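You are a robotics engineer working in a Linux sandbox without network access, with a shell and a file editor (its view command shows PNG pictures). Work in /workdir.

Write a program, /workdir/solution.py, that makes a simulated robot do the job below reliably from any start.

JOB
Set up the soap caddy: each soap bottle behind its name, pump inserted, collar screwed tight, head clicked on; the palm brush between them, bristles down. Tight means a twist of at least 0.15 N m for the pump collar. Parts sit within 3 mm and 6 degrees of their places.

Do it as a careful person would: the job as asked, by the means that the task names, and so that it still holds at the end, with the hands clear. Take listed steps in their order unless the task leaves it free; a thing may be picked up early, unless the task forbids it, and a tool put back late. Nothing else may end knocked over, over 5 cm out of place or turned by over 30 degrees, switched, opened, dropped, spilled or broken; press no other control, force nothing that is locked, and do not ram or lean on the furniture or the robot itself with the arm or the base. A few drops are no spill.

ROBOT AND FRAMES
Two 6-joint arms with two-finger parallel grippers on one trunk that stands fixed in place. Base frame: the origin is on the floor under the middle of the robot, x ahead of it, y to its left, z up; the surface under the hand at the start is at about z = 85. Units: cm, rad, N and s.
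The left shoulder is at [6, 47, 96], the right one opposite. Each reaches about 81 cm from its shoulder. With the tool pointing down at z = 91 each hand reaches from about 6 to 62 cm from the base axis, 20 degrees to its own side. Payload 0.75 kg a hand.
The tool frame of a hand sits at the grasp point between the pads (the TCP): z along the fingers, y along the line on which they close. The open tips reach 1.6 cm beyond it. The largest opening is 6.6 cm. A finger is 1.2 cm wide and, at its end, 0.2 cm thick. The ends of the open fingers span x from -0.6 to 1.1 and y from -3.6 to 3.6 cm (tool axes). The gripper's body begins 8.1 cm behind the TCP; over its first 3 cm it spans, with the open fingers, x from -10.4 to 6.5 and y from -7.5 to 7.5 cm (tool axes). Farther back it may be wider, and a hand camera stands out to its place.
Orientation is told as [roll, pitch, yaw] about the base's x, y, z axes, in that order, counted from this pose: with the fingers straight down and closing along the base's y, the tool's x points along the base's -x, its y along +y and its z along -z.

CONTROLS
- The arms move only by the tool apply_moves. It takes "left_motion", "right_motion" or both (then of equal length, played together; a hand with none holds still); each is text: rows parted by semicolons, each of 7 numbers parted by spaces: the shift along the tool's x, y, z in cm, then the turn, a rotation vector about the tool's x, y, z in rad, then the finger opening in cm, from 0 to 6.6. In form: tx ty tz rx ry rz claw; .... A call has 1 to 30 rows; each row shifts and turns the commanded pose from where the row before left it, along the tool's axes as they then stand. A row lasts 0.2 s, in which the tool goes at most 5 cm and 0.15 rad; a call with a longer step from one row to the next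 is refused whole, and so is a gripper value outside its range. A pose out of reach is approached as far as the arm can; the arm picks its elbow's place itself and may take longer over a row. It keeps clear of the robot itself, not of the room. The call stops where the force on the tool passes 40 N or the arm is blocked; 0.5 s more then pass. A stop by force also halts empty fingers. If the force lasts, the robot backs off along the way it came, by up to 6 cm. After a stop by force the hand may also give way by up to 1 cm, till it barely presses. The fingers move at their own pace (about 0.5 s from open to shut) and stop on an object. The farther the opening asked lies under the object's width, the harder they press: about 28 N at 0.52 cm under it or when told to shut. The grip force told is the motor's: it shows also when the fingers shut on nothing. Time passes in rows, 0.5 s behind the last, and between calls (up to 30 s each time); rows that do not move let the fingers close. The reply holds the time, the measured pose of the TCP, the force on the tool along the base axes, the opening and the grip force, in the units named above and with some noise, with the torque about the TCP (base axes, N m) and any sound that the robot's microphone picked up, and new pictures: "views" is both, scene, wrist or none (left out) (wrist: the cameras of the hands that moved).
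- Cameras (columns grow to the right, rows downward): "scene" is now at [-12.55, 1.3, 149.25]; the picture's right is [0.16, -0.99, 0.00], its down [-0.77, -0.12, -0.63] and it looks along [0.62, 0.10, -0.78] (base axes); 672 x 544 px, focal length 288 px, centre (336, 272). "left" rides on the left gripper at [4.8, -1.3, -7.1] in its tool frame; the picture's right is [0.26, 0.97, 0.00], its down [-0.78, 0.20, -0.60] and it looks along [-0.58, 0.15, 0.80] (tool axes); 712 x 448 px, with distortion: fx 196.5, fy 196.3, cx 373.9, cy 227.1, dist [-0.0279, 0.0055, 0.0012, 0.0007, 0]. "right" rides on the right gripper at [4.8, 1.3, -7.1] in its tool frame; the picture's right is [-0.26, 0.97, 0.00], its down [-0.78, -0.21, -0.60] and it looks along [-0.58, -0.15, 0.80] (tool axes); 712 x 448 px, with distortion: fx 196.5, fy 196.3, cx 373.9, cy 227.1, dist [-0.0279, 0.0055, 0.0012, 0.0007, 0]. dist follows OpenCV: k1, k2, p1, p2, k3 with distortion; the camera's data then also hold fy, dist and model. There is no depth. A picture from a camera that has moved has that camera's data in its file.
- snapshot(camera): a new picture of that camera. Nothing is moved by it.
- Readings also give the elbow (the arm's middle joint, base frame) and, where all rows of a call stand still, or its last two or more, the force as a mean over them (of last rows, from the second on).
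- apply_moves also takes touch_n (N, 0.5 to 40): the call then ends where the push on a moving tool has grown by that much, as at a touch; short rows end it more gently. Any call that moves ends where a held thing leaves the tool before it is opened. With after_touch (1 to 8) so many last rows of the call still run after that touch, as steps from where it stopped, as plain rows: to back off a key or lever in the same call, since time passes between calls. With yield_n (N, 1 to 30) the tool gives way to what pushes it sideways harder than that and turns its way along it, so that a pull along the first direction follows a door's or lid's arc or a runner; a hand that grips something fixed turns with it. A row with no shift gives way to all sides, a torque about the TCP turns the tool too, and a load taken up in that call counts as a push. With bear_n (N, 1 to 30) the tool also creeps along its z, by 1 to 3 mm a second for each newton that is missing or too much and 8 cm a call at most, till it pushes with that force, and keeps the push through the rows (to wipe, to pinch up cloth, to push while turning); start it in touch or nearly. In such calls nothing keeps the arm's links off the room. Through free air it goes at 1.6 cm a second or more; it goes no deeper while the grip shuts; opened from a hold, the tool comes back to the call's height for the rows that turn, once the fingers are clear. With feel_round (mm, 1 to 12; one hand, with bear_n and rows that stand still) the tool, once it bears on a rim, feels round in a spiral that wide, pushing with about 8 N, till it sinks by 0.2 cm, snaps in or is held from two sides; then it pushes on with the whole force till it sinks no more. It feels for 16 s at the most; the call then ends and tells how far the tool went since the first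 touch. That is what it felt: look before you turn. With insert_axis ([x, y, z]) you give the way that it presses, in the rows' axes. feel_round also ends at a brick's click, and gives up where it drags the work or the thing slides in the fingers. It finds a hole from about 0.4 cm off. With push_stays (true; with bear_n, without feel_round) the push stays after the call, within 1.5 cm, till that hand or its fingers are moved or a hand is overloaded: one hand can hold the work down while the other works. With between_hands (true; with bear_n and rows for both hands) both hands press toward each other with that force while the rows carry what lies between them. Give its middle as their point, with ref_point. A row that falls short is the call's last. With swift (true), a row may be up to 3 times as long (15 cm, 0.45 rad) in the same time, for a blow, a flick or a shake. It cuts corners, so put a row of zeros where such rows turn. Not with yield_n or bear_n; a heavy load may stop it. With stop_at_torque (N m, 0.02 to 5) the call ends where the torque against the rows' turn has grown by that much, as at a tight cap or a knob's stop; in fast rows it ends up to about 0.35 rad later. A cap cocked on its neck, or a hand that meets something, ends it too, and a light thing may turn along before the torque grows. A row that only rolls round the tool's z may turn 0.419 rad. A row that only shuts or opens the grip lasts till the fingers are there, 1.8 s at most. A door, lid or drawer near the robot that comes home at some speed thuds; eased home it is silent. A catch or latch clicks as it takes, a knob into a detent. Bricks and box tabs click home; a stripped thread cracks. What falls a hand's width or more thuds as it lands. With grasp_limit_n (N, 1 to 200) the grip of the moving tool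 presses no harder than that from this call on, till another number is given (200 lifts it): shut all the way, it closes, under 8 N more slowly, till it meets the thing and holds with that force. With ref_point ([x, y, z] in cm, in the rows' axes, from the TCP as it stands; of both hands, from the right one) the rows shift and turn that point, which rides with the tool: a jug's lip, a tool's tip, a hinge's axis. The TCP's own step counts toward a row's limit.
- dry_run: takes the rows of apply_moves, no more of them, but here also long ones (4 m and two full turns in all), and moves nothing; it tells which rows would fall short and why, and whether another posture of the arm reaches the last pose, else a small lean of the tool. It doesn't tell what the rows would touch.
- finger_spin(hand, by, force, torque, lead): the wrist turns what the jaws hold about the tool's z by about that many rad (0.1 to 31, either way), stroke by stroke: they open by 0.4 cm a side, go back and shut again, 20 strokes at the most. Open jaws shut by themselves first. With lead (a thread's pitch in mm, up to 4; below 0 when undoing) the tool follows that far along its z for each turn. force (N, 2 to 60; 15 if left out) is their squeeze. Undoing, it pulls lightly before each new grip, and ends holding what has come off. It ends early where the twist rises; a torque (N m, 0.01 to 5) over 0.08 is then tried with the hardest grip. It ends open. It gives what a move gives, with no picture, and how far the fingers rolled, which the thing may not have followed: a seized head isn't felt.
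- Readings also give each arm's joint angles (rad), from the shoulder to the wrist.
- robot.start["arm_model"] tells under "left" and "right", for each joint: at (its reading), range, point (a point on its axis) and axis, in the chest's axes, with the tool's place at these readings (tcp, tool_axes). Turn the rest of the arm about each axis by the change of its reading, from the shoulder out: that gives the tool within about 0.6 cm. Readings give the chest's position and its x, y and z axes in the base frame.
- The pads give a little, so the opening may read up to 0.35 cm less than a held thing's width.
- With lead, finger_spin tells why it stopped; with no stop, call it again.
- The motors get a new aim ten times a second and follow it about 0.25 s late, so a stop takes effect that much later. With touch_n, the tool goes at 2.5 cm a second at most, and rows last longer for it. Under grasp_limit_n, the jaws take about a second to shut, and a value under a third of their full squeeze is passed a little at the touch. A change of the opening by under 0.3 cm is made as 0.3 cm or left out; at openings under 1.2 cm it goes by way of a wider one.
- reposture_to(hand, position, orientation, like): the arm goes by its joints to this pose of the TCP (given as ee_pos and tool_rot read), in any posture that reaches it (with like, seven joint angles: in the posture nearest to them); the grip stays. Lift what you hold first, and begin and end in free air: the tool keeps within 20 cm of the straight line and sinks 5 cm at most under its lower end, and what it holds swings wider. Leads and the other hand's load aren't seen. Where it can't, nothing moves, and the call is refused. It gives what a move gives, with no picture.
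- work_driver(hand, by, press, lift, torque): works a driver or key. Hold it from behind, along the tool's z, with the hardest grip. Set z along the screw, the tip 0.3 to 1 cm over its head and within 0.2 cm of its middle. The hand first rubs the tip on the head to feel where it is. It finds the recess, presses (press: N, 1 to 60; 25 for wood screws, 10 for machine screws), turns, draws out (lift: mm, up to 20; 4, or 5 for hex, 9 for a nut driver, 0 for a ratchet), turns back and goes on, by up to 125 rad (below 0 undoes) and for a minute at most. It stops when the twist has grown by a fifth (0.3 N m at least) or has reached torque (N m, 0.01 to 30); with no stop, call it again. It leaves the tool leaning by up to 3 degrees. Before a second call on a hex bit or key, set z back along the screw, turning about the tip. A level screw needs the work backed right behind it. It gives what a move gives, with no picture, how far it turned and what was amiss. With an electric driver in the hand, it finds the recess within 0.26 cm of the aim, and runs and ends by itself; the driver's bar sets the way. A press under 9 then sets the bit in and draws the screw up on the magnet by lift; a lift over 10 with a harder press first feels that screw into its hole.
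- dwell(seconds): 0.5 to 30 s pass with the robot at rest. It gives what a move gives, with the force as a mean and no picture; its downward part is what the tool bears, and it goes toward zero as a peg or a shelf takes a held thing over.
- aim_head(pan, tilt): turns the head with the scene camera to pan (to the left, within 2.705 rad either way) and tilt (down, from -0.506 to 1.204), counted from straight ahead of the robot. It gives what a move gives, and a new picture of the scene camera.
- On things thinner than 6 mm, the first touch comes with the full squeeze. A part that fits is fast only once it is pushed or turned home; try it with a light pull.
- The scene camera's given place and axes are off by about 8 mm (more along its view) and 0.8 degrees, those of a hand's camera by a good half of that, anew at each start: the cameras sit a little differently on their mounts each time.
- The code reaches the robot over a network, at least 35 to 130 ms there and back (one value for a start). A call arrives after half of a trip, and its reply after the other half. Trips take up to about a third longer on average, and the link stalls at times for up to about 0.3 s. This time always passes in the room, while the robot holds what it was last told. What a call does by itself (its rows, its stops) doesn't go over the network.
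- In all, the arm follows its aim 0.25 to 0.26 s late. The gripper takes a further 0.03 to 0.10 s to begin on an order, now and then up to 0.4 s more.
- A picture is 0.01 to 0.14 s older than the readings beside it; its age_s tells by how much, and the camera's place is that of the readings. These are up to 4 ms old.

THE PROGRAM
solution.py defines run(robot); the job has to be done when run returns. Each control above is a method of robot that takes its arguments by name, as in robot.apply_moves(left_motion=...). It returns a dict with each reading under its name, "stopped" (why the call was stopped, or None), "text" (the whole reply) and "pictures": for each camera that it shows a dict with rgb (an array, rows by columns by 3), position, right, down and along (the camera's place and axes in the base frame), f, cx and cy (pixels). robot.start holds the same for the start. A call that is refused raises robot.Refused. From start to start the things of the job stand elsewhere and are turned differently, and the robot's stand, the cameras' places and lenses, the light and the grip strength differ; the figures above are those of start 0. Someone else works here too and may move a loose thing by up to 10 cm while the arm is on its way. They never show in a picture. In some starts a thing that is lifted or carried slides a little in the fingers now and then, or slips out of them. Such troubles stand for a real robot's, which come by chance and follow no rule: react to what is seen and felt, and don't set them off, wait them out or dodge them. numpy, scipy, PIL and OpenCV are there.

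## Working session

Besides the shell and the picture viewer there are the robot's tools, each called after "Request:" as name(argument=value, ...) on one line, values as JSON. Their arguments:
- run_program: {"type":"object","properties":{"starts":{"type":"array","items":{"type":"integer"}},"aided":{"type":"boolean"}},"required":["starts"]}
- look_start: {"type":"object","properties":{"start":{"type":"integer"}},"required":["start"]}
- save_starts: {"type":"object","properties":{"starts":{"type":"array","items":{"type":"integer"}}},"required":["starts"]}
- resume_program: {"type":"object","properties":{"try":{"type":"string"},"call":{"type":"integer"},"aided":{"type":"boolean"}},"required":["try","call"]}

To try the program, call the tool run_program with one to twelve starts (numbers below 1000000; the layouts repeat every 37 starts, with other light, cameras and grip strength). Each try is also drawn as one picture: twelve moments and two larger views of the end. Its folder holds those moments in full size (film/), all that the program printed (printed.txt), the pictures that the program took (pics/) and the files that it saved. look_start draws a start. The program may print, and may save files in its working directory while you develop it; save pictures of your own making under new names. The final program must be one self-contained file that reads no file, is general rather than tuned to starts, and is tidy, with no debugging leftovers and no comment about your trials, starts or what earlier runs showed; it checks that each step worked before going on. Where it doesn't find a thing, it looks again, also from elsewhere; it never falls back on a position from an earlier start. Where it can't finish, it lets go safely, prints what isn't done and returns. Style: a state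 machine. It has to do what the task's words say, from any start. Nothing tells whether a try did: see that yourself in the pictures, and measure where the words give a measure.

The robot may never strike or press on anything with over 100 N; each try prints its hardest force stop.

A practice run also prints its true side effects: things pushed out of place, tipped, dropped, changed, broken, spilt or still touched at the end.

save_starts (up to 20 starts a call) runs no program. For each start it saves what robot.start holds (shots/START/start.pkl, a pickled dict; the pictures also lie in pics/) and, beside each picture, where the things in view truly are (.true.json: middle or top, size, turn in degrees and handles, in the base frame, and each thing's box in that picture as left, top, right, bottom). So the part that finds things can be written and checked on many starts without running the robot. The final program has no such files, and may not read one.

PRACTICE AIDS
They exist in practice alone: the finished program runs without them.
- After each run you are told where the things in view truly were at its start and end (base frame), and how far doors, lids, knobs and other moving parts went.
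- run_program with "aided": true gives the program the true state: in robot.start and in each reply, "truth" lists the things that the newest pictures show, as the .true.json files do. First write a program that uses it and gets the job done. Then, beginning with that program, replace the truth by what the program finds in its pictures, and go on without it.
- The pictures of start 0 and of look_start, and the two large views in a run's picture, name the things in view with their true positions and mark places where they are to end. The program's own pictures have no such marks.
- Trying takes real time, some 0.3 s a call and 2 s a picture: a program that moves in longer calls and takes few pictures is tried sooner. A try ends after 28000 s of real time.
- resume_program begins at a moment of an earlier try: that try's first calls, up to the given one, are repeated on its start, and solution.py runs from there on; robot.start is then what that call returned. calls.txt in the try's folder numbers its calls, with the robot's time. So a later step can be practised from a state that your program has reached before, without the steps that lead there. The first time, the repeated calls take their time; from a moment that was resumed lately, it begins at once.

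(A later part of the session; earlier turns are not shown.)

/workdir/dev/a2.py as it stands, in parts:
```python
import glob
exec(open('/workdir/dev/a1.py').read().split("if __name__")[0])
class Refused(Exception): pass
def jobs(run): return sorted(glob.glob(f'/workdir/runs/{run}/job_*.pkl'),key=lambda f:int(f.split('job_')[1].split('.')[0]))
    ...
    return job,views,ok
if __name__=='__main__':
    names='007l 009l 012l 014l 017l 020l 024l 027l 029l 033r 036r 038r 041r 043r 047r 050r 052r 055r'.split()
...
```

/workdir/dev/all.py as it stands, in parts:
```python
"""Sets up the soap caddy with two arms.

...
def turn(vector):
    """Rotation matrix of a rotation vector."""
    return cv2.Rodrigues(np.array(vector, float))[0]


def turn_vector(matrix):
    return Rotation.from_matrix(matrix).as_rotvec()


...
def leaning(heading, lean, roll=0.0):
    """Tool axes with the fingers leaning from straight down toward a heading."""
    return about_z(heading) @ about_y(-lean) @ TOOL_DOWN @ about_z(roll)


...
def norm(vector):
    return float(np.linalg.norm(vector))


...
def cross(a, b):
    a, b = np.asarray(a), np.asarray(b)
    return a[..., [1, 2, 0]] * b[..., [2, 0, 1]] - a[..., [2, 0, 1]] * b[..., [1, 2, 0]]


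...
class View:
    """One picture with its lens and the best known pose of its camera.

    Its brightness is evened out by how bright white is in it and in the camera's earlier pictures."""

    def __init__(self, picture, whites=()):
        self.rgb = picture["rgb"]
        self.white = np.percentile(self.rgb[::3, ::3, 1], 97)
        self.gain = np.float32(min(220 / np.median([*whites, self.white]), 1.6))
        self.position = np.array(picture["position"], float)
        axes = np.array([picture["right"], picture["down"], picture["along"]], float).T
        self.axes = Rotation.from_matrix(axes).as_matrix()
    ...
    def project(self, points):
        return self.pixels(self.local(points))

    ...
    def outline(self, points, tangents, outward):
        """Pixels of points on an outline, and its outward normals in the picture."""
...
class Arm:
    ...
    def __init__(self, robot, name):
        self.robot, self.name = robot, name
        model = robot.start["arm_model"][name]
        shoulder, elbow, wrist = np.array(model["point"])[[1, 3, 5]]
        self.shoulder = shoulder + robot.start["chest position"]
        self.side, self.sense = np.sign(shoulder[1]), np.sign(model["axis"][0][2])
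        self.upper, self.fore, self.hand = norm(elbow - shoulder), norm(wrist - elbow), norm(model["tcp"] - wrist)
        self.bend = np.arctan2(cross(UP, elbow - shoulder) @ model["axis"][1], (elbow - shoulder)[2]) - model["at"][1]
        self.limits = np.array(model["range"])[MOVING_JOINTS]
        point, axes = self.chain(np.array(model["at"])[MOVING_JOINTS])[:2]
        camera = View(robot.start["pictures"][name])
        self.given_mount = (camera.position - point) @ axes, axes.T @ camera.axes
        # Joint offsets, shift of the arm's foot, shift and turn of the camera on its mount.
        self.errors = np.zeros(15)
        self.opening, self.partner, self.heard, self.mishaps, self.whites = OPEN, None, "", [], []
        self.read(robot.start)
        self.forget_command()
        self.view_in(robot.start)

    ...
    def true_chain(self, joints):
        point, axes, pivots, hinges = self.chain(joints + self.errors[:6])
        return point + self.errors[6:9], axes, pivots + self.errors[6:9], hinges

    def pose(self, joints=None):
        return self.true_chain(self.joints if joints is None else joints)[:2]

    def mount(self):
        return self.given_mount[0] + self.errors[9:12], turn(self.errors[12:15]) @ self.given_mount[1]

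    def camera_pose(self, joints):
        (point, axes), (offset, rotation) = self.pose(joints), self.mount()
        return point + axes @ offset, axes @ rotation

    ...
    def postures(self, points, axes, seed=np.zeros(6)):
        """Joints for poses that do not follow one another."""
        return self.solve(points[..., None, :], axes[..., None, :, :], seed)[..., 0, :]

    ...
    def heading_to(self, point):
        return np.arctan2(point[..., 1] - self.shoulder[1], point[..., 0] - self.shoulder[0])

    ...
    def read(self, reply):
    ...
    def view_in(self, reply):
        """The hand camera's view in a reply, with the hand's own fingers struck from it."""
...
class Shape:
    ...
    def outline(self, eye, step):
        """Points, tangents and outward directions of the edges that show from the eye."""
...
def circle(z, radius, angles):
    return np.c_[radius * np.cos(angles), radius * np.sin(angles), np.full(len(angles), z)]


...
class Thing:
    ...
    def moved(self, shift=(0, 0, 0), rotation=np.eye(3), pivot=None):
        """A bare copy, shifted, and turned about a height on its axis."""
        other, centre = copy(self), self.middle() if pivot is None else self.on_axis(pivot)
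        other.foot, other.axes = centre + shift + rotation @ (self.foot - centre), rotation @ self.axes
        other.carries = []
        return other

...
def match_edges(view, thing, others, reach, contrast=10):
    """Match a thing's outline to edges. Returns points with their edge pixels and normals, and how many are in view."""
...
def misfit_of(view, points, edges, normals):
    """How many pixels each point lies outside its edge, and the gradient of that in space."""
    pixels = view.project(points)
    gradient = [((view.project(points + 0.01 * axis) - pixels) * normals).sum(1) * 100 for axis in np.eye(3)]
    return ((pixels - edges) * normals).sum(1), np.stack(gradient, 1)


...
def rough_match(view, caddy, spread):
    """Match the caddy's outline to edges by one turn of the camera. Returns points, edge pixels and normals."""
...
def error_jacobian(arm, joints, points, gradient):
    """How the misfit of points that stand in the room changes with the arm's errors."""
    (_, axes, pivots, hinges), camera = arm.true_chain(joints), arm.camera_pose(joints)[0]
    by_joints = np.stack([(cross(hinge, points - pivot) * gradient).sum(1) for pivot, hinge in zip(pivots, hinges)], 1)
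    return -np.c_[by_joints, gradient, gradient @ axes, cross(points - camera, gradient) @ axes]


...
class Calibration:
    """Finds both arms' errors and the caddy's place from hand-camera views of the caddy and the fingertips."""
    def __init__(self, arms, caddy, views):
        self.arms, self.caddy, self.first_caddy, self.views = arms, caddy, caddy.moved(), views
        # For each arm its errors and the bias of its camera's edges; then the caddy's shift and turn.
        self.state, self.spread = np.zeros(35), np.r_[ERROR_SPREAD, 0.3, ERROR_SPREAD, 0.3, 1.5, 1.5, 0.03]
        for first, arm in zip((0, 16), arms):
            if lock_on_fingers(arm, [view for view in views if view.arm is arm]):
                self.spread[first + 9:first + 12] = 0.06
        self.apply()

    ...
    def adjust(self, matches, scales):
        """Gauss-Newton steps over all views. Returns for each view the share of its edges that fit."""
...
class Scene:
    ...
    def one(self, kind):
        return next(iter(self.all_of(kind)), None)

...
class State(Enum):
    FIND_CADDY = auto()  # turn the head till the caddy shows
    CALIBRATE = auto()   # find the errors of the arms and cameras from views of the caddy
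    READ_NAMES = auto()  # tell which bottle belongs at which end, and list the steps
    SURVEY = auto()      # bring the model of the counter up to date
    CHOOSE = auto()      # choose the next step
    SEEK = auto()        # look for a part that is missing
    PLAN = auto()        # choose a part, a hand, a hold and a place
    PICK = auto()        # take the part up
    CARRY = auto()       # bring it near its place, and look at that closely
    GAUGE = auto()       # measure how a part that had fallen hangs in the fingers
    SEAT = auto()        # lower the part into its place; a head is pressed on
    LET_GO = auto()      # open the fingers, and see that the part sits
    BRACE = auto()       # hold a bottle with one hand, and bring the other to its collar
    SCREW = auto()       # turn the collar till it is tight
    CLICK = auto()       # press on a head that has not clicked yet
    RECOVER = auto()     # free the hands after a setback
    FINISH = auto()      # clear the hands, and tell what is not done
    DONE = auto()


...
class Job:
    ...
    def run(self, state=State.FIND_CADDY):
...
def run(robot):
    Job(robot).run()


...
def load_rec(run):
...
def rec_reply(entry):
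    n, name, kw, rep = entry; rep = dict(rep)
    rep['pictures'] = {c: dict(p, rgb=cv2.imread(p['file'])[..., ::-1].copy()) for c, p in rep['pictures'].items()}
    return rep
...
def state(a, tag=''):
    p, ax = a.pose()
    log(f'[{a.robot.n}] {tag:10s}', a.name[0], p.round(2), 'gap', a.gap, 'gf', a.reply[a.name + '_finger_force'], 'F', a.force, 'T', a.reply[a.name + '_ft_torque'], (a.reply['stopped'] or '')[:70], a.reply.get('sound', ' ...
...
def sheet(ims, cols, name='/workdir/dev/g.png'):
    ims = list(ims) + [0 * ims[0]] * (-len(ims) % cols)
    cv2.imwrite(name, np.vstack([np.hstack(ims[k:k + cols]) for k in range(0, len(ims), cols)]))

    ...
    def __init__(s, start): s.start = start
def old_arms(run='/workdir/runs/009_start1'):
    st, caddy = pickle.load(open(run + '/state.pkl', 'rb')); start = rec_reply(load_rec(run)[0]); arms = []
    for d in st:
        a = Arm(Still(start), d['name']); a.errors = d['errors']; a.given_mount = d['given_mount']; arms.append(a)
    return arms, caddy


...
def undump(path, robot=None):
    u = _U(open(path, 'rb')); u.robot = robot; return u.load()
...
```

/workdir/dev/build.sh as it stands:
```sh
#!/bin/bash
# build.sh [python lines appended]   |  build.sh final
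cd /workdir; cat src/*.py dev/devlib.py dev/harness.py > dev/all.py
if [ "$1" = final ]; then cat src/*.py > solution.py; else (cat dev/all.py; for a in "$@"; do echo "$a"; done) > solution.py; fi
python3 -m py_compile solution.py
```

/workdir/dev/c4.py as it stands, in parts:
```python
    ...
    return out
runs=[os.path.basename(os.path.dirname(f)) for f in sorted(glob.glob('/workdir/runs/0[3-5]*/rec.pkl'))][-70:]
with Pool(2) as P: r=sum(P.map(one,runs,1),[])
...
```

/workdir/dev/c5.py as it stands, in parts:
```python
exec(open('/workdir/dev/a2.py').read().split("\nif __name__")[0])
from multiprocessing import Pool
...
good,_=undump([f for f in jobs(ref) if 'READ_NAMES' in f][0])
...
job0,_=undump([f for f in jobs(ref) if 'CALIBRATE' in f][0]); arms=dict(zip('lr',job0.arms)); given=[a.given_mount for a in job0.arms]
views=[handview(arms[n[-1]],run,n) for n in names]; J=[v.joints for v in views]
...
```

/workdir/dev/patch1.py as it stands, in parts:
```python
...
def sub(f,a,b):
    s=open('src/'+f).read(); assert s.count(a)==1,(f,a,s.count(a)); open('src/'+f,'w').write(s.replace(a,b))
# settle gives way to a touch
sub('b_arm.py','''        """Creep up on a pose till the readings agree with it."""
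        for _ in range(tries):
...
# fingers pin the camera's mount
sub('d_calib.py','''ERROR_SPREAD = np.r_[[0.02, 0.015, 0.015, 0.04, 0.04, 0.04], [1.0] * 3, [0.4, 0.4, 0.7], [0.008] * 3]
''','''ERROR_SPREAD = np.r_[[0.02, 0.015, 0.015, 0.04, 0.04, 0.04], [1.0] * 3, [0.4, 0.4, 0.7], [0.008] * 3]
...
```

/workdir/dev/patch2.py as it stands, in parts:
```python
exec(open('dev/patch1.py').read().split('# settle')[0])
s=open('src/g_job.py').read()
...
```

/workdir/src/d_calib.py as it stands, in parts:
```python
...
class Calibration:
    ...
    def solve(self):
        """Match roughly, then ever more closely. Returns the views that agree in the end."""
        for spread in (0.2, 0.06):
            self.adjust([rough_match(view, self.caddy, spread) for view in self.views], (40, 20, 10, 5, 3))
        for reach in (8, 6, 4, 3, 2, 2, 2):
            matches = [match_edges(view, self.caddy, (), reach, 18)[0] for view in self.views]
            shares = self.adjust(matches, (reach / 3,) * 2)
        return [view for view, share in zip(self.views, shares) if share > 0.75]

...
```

```bash
cd /workdir && cat > dev/c6.py <<'E'
exec(open('/workdir/dev/c5.py').read().split("def trial")[0])
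caddy=c0.moved(); c=Calibration(job0.arms,caddy,views)
for a,g,b in zip(job0.arms,given,good.arms): print('finger',a.given_mount[0]-g[0],turn_vector(a.given_mount[1]@g[1].T),'good',b.errors)
print(c0.foot,good.scene.one('caddy').foot)
def show(ms):
    ims=[]
    for v,m in zip(views[:9],ms):
        im=v.rgb[...,::-1].copy()
        for p in v.project(caddy.outline(v)[0]): cv2.circle(im,tuple(np.int32(p)),1,(0,0,255),-1)
        for p in m[1]: cv2.circle(im,tuple(np.int32(p)),2,(255,0,0),-1)
        ims.append(cv2.resize(im,None,fx=.85,fy=.85))
    return ims
for spread in (0.2,0.06):
    ms=[rough_match(v,caddy,spread) for v in views]
    if spread==.2: sheet(show(ms),3)
    print(np.round(c.adjust(ms,(40,20,10,5,3)),2)[:9],c.state[:16],c.state[32:])
for reach in (8,6,4,3,2,2,2):
    ms=[match_edges(v,caddy,(),reach,18)[0] for v in views]; print(np.round(c.adjust(ms,(reach/3,)*2),2)[:9],c.state[:16],c.state[32:])
sheet(show(ms),3,'/workdir/dev/g2.png')
E
python3 dev/c6.py
```

```text
finger [ 0.122 -0.015  0.339] [ 0.002  0.001 -0.003] good [ 0.024  0.008 -0.008 -0.069 -0.067 -0.135 -0.928  0.097 -0.057  0.181  0.073  0.357  0.006  0.001  0.005]
finger [-0.718 -0.366  0.848] [-0.002 -0.001  0.01 ] good [-0.006 -0.001  0.001  0.009  0.036 -0.007  0.901  0.263 -0.131 -0.683 -0.499  0.808 -0.006 -0.002  0.   ]
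[53.42  13.761 85.   ] [53.482 12.951 85.   ]
[0.26 0.35 0.62 0.1  0.   0.38 0.16 0.12 0.2 ] [ 0.028 -0.041  0.082 -0.06  -0.033 -0.076  0.643 -0.892  0.942 -0.135 -0.097  0.061  0.049 -0.011  0.015 -0.502] [-1.752  1.013  0.021]
[0.86 0.61 0.35 0.67 0.   0.5  0.17 0.07 0.  ] [ 0.035 -0.033  0.065 -0.065 -0.046 -0.097  0.228 -0.741  1.101 -0.089 -0.021  0.374  0.035  0.002  0.008  0.328] [-1.476  0.621  0.023]
[0.82 0.05 0.85 0.43 0.02 0.19 0.06 0.09 0.23] [ 0.034 -0.046  0.056 -0.07  -0.058 -0.103 -0.176 -0.569  0.109  0.005 -0.086  0.628  0.022 -0.001  0.012  0.217] [-0.964  0.177  0.02 ]
[0.96 0.31 0.96 0.56 0.02 0.22 0.4  0.5  0.49] [ 0.034 -0.039  0.047 -0.072 -0.064 -0.105 -0.4   -0.422  0.095  0.04  -0.126  0.686  0.015 -0.002  0.014  0.269] [-0.717 -0.041  0.018]
[0.95 0.7  0.98 0.73 0.   0.84 0.48 0.79 0.65] [ 0.038 -0.04   0.045 -0.077 -0.072 -0.096 -0.606 -0.198  0.185  0.    -0.187  0.786  0.012  0.     0.021  0.6  ] [-0.567 -0.238  0.017]
[0.97 0.85 0.99 0.74 0.02 0.99 0.44 0.97 0.87] [ 0.039 -0.037  0.042 -0.08  -0.075 -0.093 -0.726 -0.124  0.28  -0.086 -0.19   0.783  0.012  0.004  0.023  0.723] [-0.453 -0.313  0.016]
[0.98 0.86 0.99 0.87 0.05 1.   0.48 0.87 0.96] [ 0.039 -0.036  0.039 -0.081 -0.075 -0.099 -0.749 -0.139  0.198 -0.089 -0.134  0.749  0.014  0.004  0.018  0.631] [-0.413 -0.326  0.016]
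[0.97 0.87 0.98 0.93 0.02 1.   0.43 0.85 1.  ] [ 0.038 -0.033  0.037 -0.081 -0.075 -0.103 -0.762 -0.134  0.174 -0.072 -0.099  0.728  0.015  0.003  0.015  0.555] [-0.384 -0.343  0.015]
[0.99 0.85 0.99 0.97 0.02 1.   0.35 0.85 1.  ] [ 0.037 -0.03   0.034 -0.081 -0.075 -0.107 -0.781 -0.123  0.172 -0.059 -0.073  0.691  0.015  0.002  0.012  0.499] [-0.349 -0.369  0.015]
```

View /workdir/dev/g.png

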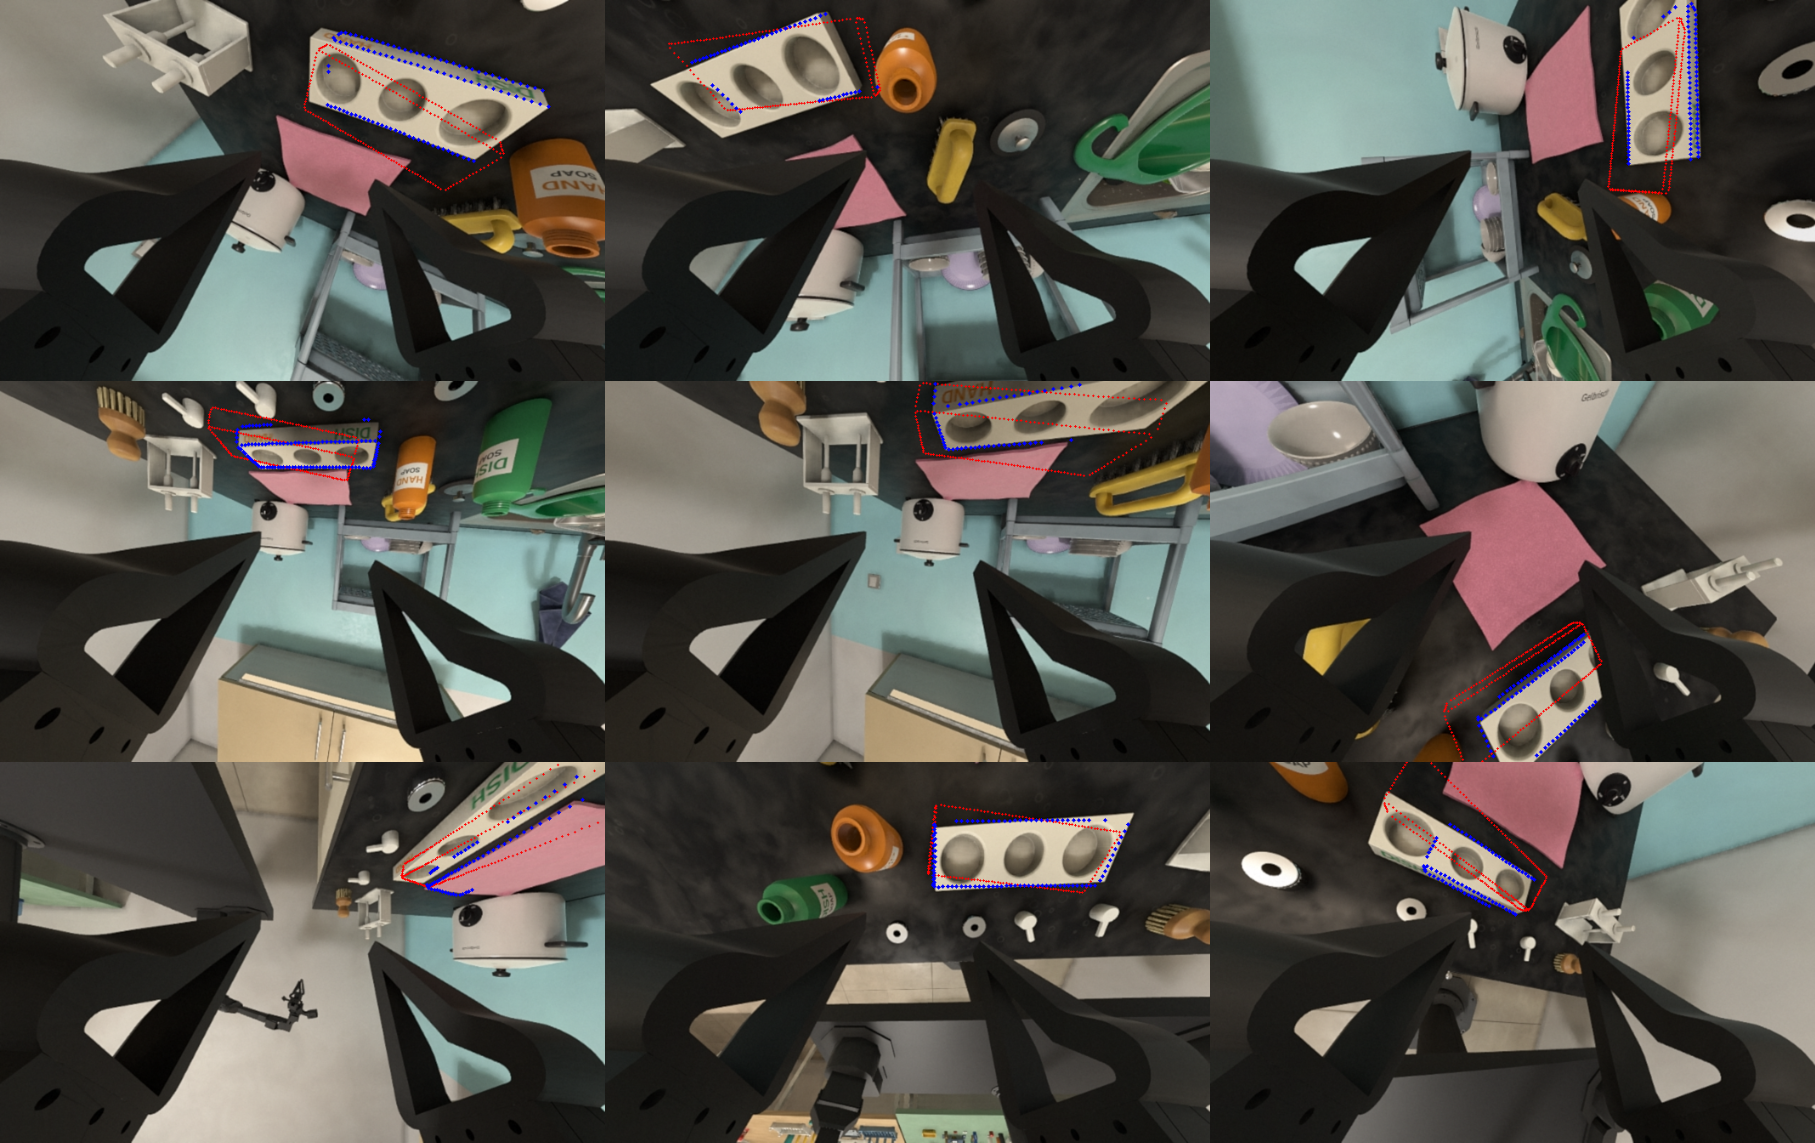

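```bash
cd /workdir && cat > dev/patch3.py <<'E'
exec(open('dev/patch1.py').read().split('# settle')[0])
sub('b_arm.py','''        return self.given_mount[0] + self.errors[9:12], turn(self.errors[12:15]) @ self.given_mount[1]
''','''        rotation = turn(self.errors[12:15])
        return rotation @ self.given_mount[0] + self.errors[9:12], rotation @ self.given_mount[1]
''')
sub('b_arm.py','shift and turn of the camera on its mount.','shift of the camera on the hand, and its turn about the TCP.')
sub('d_calib.py','''    (_, axes, pivots, hinges), camera = arm.true_chain(joints), arm.camera_pose(joints)[0]
''','''    point, axes, pivots, hinges = arm.true_chain(joints)
''')
sub('d_calib.py','cross(points - camera, gradient) @ axes]','cross(points - point, gradient) @ axes]')
sub('d_calib.py','first + 12] = 0.06','first + 12] = 0.01')
E
cp dev/all.py dev/all_v2b.py; python3 dev/patch3.py && bash dev/build.sh && cat > dev/c7.py <<'E'
exec(open('/workdir/dev/a2.py').read().split("\nif __name__")[0])
from multiprocessing import Pool
cv2.setNumThreads(1)
def setup(run):
    fs=jobs(run); f=[f for f in fs if 'CALIBRATE' in f][0]; g=[f for f in fs if 'READ_NAMES' in f][0]
    job,_=undump(f); rec=load_rec('/workdir/runs/'+run); n0,n1=[int(x.split('job_')[1].split('.')[0]) for x in (f,g)]; views=[]
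    for e in rec:
        for a in job.arms:
            if n0<e[0]<=n1 and a.name in e[3]['pictures']:
                rep=rec_reply(e); a.read(rep); views.append(a.view_in(rep))
    truth=[t for t in (rec[0][3].get('truth') or []) if t['name']=='soap caddy']
    return job,views,truth
def solve(c,plan):
    for spread in plan: c.adjust([rough_match(v,c.caddy,spread) for v in c.views],(40,20,10,5,3))
    for reach in (8,6,4,3,2,2,2):
        shares=c.adjust([match_edges(v,c.caddy,(),reach,18)[0] for v in c.views],(reach/3,)*2)
    return np.array(shares)
def tips(job,Q): return np.array([a.pose(q)[0] for a,q in zip(job.arms,Q)])
PLANS=[(.2,.06),(.2,.2,.06),(.2,.2,.12,.06)]
def one(run):
    try: job,views,truth=setup(run)
    except Exception as e: return None
    if len(views)!=18: return None
    c0=job.scene.one('caddy'); given=[a.given_mount for a in job.arms]; J=[v.joints for v in views]; rng=np.random.default_rng(int(run.split('start')[1]))
    def calib(offs,plan):
        for a,g in zip(job.arms,given): a.given_mount=g
        for v,j in zip(views,J): v.joints=j+offs[job.arms.index(v.arm)]
        c=Calibration(job.arms,c0.moved(),views); return c,solve(c,plan)
    c,sh=calib(np.zeros((2,6)),PLANS[-1]); errs=np.array([a.errors[:6] for a in job.arms]); p=c.caddy.foot+[-5,0,5]
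    Q=np.array([a.postures(p,leaning(a.heading_to(p),.5)) for a in job.arms]); ref=tips(job,Q)-c.caddy.foot
    out=[run,np.sort(sh)[:3].round(2),c.spread[[9,25]],errs]; res=[]
    # arms with errors at the far end of what occurs
    want=np.c_[rng.normal(0,.02,(2,3)),rng.choice([-1,1],(2,3))*rng.uniform(.05,.14,(2,3))]; offs=errs-want
    for plan in PLANS:
        c,sh=calib(offs,plan); res.append((np.linalg.norm(tips(job,Q+offs)-c.caddy.foot-ref,axis=1).max().round(2),int(min((sh[:9]>.75).sum(),(sh[9:]>.75).sum()))))
    print(*out[:3],[(float(a),b) for a,b in res],flush=True)
    return out+[res]
if __name__=='__main__':
    runs=[os.path.basename(os.path.dirname(f)) for f in sorted(glob.glob('/workdir/runs/0[3-5]*/rec.pkl'))][::-1][:44]
    with Pool(2) as P: r=[x for x in P.map(one,runs,1) if x]
    e=np.vstack([x[3] for x in r]); print('errors std',e.std(0),'max',np.abs(e).max(0))
E
time python3 dev/c7.py
```

```text
053_start1054 [0.9  0.93 0.93] [0.01 0.01] [(6.03, 9), (0.01, 9), (0.01, 9)]
053_start1050 [0.91 0.91 0.95] [0.01 0.01] [(3.56, 0), (6.59, 1), (6.61, 1)]
049_start1024 [0.76 0.93 0.98] [0.01 0.01] [(0.02, 9), (0.02, 9), (0.02, 9)]
046_start34 [0.82 0.88 0.92] [0.01 0.01] [(0.01, 9), (0.01, 9), (0.01, 9)]
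046_start21 [0.86 0.87 0.95] [0.01 0.01] [(0.03, 9), (0.03, 9), (0.03, 9)]
046_start32 [0.93 0.93 0.96] [0.01 0.01] [(5.4, 1), (0.01, 9), (0.01, 9)]
046_start16 [0.89 0.97 0.98] [0.01 0.01] [(0.04, 9), (0.04, 9), (0.04, 9)]
046_start18 [0.54 0.69 0.84] [0.01 0.01] [(0.03, 7), (0.03, 7), (0.03, 7)]
046_start13 [0.88 0.89 0.9 ] [0.01 0.01] [(2.86, 8), (0.01, 9), (0.01, 9)]
046_start14 [0.95 0.97 0.97] [0.01 0.01] [(0.1, 9), (0.1, 9), (0.1, 9)]
046_start11 [0.9  0.9  0.96] [0.01 0.01] [(0.01, 9), (0.01, 9), (0.01, 9)]
044_start32 [0.95 0.96 0.97] [0.01 0.01] [(4.75, 1), (0.01, 9), (0.01, 9)]
044_start13 [0.83 0.9  0.9 ] [0.01 0.01] [(2.44, 8), (0.01, 9), (0.01, 9)]
044_start1013 [0.85 0.87 0.91] [0.01 0.01] [(6.08, 9), (0.01, 9), (0.01, 9)]
038_start52 [0.86 0.9  0.95] [0.01 0.01] [(0.0, 9), (0.0, 9), (0.0, 9)]
038_start207 [0.95 0.95 0.97] [0.01 0.01] [(0.01, 9), (0.01, 9), (0.01, 9)]
038_start189 [0.94 0.95 0.97] [0.01 0.01] [(0.04, 9), (0.04, 9), (0.04, 9)]
038_start17 [0.78 0.85 0.9 ] [0.01 0.01] [(2.78, 5), (0.1, 9), (0.1, 9)]
038_start167 [0.88 0.9  0.9 ] [0.01 0.01] [(0.01, 9), (0.01, 9), (0.01, 9)]
038_start14 [0.95 0.97 0.97] [0.01 0.01] [(0.1, 9), (0.1, 9), (0.1, 9)]
038_start136 [0.85 0.93 0.94] [0.01 0.01] [(0.05, 9), (0.05, 9), (0.05, 9)]
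038_start133 [0.93 0.95 0.96] [0.01 0.01] [(0.05, 9), (0.05, 9), (0.05, 9)]
038_start123 [0.82 0.91 0.93] [0.01 0.01] [(3.3, 9), (0.03, 9), (0.03, 9)]
038_start102 [0.89 0.95 0.97] [0.01 0.01] [(0.02, 9), (0.02, 9), (0.02, 9)]
031_start56 [0.91 0.93 0.93] [0.01 0.01] [(1.18, 7), (0.03, 9), (0.03, 9)]
031_start55 [0.9  0.92 0.96] [0.01 0.01] [(0.08, 9), (0.08, 9), (0.08, 9)]
031_start54 [0.91 0.92 0.94] [0.01 0.01] [(0.09, 9), (0.09, 9), (0.09, 9)]
031_start53 [0.89 0.92 0.93] [0.01 0.01] [(0.03, 9), (0.03, 9), (0.03, 9)]
031_start51 [0.9  0.96 0.97] [0.01 0.01] [(0.03, 9), (0.03, 9), (0.03, 9)]
031_start50 [0.87 0.89 0.92] [0.01 0.01] [(0.04, 9), (0.01, 9), (0.01, 9)]
031_start49 [0.86 0.94 0.94] [0.01 0.01] [(0.05, 9), (0.05, 9), (0.05, 9)]
031_start48 [0.95 0.98 0.98] [0.01 0.01] [(0.04, 9), (0.04, 9), (0.04, 9)]
031_start46 [0.79 0.92 0.94] [0.01 0.01] [(0.01, 9), (0.01, 9), (0.01, 9)]
031_start42 [0.79 0.95 0.98] [0.01 0.01] [(0.02, 9), (0.02, 9), (0.02, 9)]
031_start37 [0.72 0.84 0.88] [0.01 0.01] [(0.0, 8), (0.0, 8), (0.0, 8)]
030_start9 [0.94 0.97 0.98] [0.01 0.01] [(0.03, 9), (0.03, 9), (0.03, 9)]
030_start8 [0.62 0.75 0.85] [0.01 0.01] [(0.01, 7), (0.01, 7), (0.01, 7)]
030_start7 [0.81 0.85 0.93] [0.01 0.01] [(0.03, 9), (0.03, 9), (0.03, 9)]
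030_start6 [0.93 0.95 0.95] [0.01 0.01] [(2.66, 5), (0.01, 9), (0.01, 9)]
030_start5 [0.87 0.97 0.97] [0.01 0.01] [(0.03, 9), (0.03, 9), (0.03, 9)]
030_start4 [0.66 0.9  0.91] [0.01 0.01] [(0.02, 8), (0.02, 8), (0.02, 8)]
errors std [0.012 0.005 0.005 0.04  0.029 0.043] max [0.033 0.013 0.011 0.11  0.067 0.145]
real	5m50.128s
user	10m1.837s
sys	1m9.801s
```

```bash
cd /workdir && cat > dev/c8.py <<'E'
exec(open('/workdir/dev/c7.py').read().split("PLANS=")[0])
PLAN=(.26,.2,.1,.06); real=lock_on_fingers
def one(run):
    global lock_on_fingers
    try: job,views,truth=setup(run)
    except Exception as e: return None
    if len(views)!=18: return None
    c0=job.scene.one('caddy'); given=[a.given_mount for a in job.arms]; J=[v.joints for v in views]; rng=np.random.default_rng(int(run.split('start')[1]))
    def calib(offs,plan):
        for a,g in zip(job.arms,given): a.given_mount=g
        for v,j in zip(views,J): v.joints=j+offs[job.arms.index(v.arm)]
        c=Calibration(job.arms,c0.moved(),views); return c,solve(c,plan)
    lock_on_fingers=real; t=time.process_time()
    c,sh=calib(np.zeros((2,6)),PLAN); t=time.process_time()-t; errs=np.array([a.errors[:6] for a in job.arms]); p=c.caddy.foot+[-5,0,5]; feet=np.array([a.errors[6:] for a in job.arms])
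    Q=np.array([a.postures(p,leaning(a.heading_to(p),.5)) for a in job.arms]); ref=tips(job,Q)-c.caddy.foot
    res=[]
    for k in range(2):
        want=np.c_[rng.normal(0,.02,(2,3)),rng.choice([-1,1],(2,3))*rng.uniform(.05,.14,(2,3))]; offs=errs-want
        c,s2=calib(offs,PLAN); res.append((float(np.linalg.norm(tips(job,Q+offs)-c.caddy.foot-ref,axis=1).max().round(2)),int(min((s2[:9]>.75).sum(),(s2[9:]>.75).sum()))))
    lock_on_fingers=lambda a,v:False
    c,s0=calib(np.zeros((2,6)),(.2,.2,.06)); d=tips(job,Q)-c.caddy.foot-ref
    print(run,round(t,1),np.sort(sh)[:3].round(2),np.sort(s0)[:3].round(2),res,d.ravel().round(2),flush=True)
    return feet,d
runs=[os.path.basename(os.path.dirname(f)) for f in sorted(glob.glob('/workdir/runs/0[3-5]*/rec.pkl'))][::-1][:32]
with Pool(2) as P: r=[x for x in P.map(one,runs,1) if x]
f=np.vstack([x[0] for x in r]); print('feet std',f.std(0),'max',np.abs(f).max(0)); d=np.vstack([x[1] for x in r]); print(d.mean(0),d.std(0))
E
time python3 dev/c8.py
```

```text
053_start1054 6.0 [0.9  0.93 0.93] [0.92 0.92 0.94] [(0.01, 9), (0.07, 9)] [-0.   -0.    0.    0.02  0.04 -0.02]
053_start1050 6.0 [0.91 0.91 0.95] [0.91 0.94 0.94] [(0.04, 9), (0.03, 9)] [-0.02  0.02  0.03 -0.02 -0.02  0.05]
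046_start34 6.2 [0.82 0.88 0.92] [0.8  0.9  0.92] [(0.01, 9), (0.04, 9)] [ 0.01 -0.03 -0.04  0.   -0.    0.01]
049_start1024 6.5 [0.76 0.93 0.98] [0.76 0.98 0.98] [(0.02, 9), (0.03, 9)] [-0.02  0.02  0.04  0.    0.01 -0.01]
046_start32 6.7 [0.93 0.94 0.96] [0.94 0.94 0.96] [(0.01, 9), (0.03, 9)] [ 0.01 -0.02 -0.04 -0.   -0.    0.01]
046_start21 6.6 [0.86 0.87 0.95] [0.86 0.87 0.94] [(0.03, 9), (0.05, 9)] [ 0.04 -0.05 -0.11 -0.02 -0.01  0.03]
046_start18 6.2 [0.54 0.69 0.84] [0.74 0.9  0.9 ] [(0.03, 7), (0.04, 7)] [-0.12  0.12  0.24 -0.01 -0.02  0.01]
046_start16 6.8 [0.89 0.97 0.98] [0.88 0.98 0.98] [(0.04, 9), (0.02, 9)] [-0.    0.01  0.    0.01  0.   -0.02]
046_start14 6.5 [0.95 0.97 0.97] [0.96 0.96 0.97] [(0.1, 9), (0.07, 9)] [ 0.    0.   -0.   -0.02 -0.02  0.04]
046_start13 6.1 [0.88 0.89 0.9 ] [0.88 0.89 0.89] [(0.01, 9), (0.08, 9)] [-0.    0.01  0.01 -0.01 -0.01  0.03]
044_start32 5.8 [0.95 0.96 0.97] [0.96 0.96 0.98] [(0.01, 9), (0.03, 9)] [ 0.   -0.01 -0.01  0.03  0.05 -0.07]
046_start11 6.1 [0.9  0.9  0.96] [0.87 0.91 0.95] [(0.01, 9), (0.01, 9)] [-0.01  0.01  0.02  0.01  0.01 -0.01]
044_start1013 6.0 [0.85 0.87 0.91] [0.84 0.86 0.92] [(0.01, 9), (0.03, 9)] [ 0.02 -0.01 -0.03 -0.   -0.01  0.01]
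044_start13 5.8 [0.83 0.9  0.9 ] [0.83 0.9  0.91] [(0.01, 9), (0.08, 9)] [-0.01  0.02  0.03  0.    0.   -0.  ]
038_start52 6.0 [0.85 0.9  0.95] [0.83 0.9  0.96] [(0.0, 9), (0.0, 9)] [ 0.01 -0.02 -0.03  0.   -0.    0.  ]
038_start207 6.1 [0.94 0.95 0.97] [0.92 0.95 0.97] [(0.01, 9), (0.14, 9)] [-0.01  0.    0.01 -0.   -0.01  0.01]
038_start189 5.8 [0.94 0.95 0.97] [0.94 0.95 0.97] [(0.04, 9), (0.07, 9)] [-0.01  0.02  0.03  0.01  0.01 -0.01]
038_start17 5.8 [0.78 0.85 0.9 ] [0.79 0.9  0.91] [(0.1, 9), (0.02, 9)] [ 0.03 -0.03 -0.07  0.04  0.07 -0.08]
038_start167 6.3 [0.89 0.9  0.9 ] [0.89 0.9  0.92] [(0.01, 9), (0.03, 9)] [ 0.03 -0.04 -0.06  0.01  0.01 -0.02]
038_start14 6.2 [0.95 0.97 0.97] [0.95 0.97 0.97] [(0.1, 9), (0.07, 9)] [-0.03  0.03  0.05  0.01  0.01 -0.01]
038_start136 5.5 [0.85 0.93 0.94] [0.89 0.94 0.96] [(0.05, 9), (0.03, 9)] [ 0.   -0.01 -0.03  0.03  0.03 -0.04]
038_start133 5.6 [0.94 0.95 0.96] [0.94 0.95 0.96] [(0.05, 9), (0.06, 9)] [-0.02  0.02  0.04 -0.04 -0.05  0.06]
038_start123 5.7 [0.82 0.91 0.93] [0.82 0.91 0.93] [(0.03, 9), (0.01, 9)] [-0.02  0.02  0.03  0.    0.01 -0.02]
038_start102 5.5 [0.89 0.95 0.97] [0.89 0.95 0.97] [(0.02, 9), (0.01, 9)] [ 0.   -0.   -0.01 -0.   -0.01  0.02]
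031_start55 5.6 [0.9  0.92 0.96] [0.91 0.94 0.96] [(0.08, 9), (0.06, 9)] [-0.02  0.02  0.04  0.    0.    0.01]
031_start56 6.1 [0.91 0.93 0.93] [0.91 0.92 0.93] [(0.03, 9), (0.04, 9)] [ 0.01 -0.01 -0.02  0.03  0.04 -0.05]
031_start54 5.9 [0.91 0.92 0.94] [0.91 0.91 0.94] [(0.09, 9), (0.05, 9)] [ 0.01 -0.   -0.01 -0.   -0.    0.01]
031_start53 5.8 [0.89 0.92 0.93] [0.89 0.93 0.93] [(0.03, 9), (0.01, 9)] [ 0.01 -0.02 -0.04  0.01  0.01 -0.02]
031_start51 5.9 [0.9  0.96 0.97] [0.86 0.96 0.97] [(0.03, 9), (0.03, 9)] [-0.   -0.   -0.01 -0.01 -0.01  0.02]
feet std [0.489 0.208 0.199 0.013 0.012 0.013 0.004 0.005 0.002] max [1.27  0.558 0.621 0.037 0.033 0.043 0.011 0.01  0.006]
[0.    0.003 0.001] [0.022 0.026 0.047]
real	5m47.039s
user	9m49.294s
sys	1m7.043s
```

```bash
cd /workdir && python3 - <<'E'
exec(open('dev/patch1.py').read().split('# settle')[0])
s=open('src/d_calib.py').read()
if 'for spread in (0.2, 0.06):' in s: sub('d_calib.py','for spread in (0.2, 0.06):','for spread in (0.26, 0.2, 0.1, 0.06):')
print([l for l in open('src/d_calib.py') if 'for spread in' in l])
E
bash dev/build.sh && cat > dev/c9.py <<'E'
exec(open('/workdir/dev/c7.py').read().split("PLANS=")[0])
job,views,truth=setup('046_start18'); given=[a.given_mount for a in job.arms]
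c=Calibration(job.arms,job.scene.one('caddy').moved(),views); sh=solve(c,(.26,.2,.1,.06)); print(sh.round(2)); print(c.state, c.caddy.foot, truth and truth[0]['centre'])
print([ (a.given_mount[0]-g[0]) for a,g in zip(job.arms,given)])
ims=[]
for k in np.argsort(sh)[:4]:
    v=views[k]; print(k,v.joints); m,n=match_edges(v,c.caddy,(),4,18); mis=misfit_of(v,*m)[0]
    im=cv2.resize(v.rgb[...,::-1],None,fx=1.25,fy=1.25)
    for p,e in zip(m[1],mis): cv2.circle(im,tuple(np.int32((p+.5)*1.25)),2,(0,200,0) if abs(e)<1 else (0,0,255) if e>0 else (255,0,0),-1)
    ims.append(im)
sheet(ims,2)
E
python3 dev/c9.py
```

```text
['        for spread in (0.26, 0.2, 0.1, 0.06):\n']
[0.95 0.54 1.   1.   0.89 0.84 0.69 0.94 0.91 1.   0.98 1.   0.94 0.94 0.99 0.92 0.99 0.98]
[ 0.025  0.007 -0.011 -0.066 -0.067 -0.145 -1.27  -0.051 -0.188  0.037  0.011  0.043  0.002 -0.003  0.006  0.259 -0.008  0.004 -0.002  0.01   0.037 -0.015  0.527  0.07
  0.156 -0.01  -0.013  0.003  0.    -0.003 -0.001  0.132  1.671 -0.043  0.006] [53.171 12.758 85.   ] [53.1, 12.8, 86.5]
[array([-0.417,  0.286,  0.496]), array([-0.081, -0.035,  0.512])]
1 [ 1.019  0.457  1.125 -0.656  0.986  1.391]
6 [ 0.342 -0.441  2.424  1.307  0.339 -1.456]
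5 [ 1.083  0.228  1.25  -0.058  1.557 -0.51 ]
4 [ 0.316  0.465  0.961  0.024  1.546 -0.059]
```

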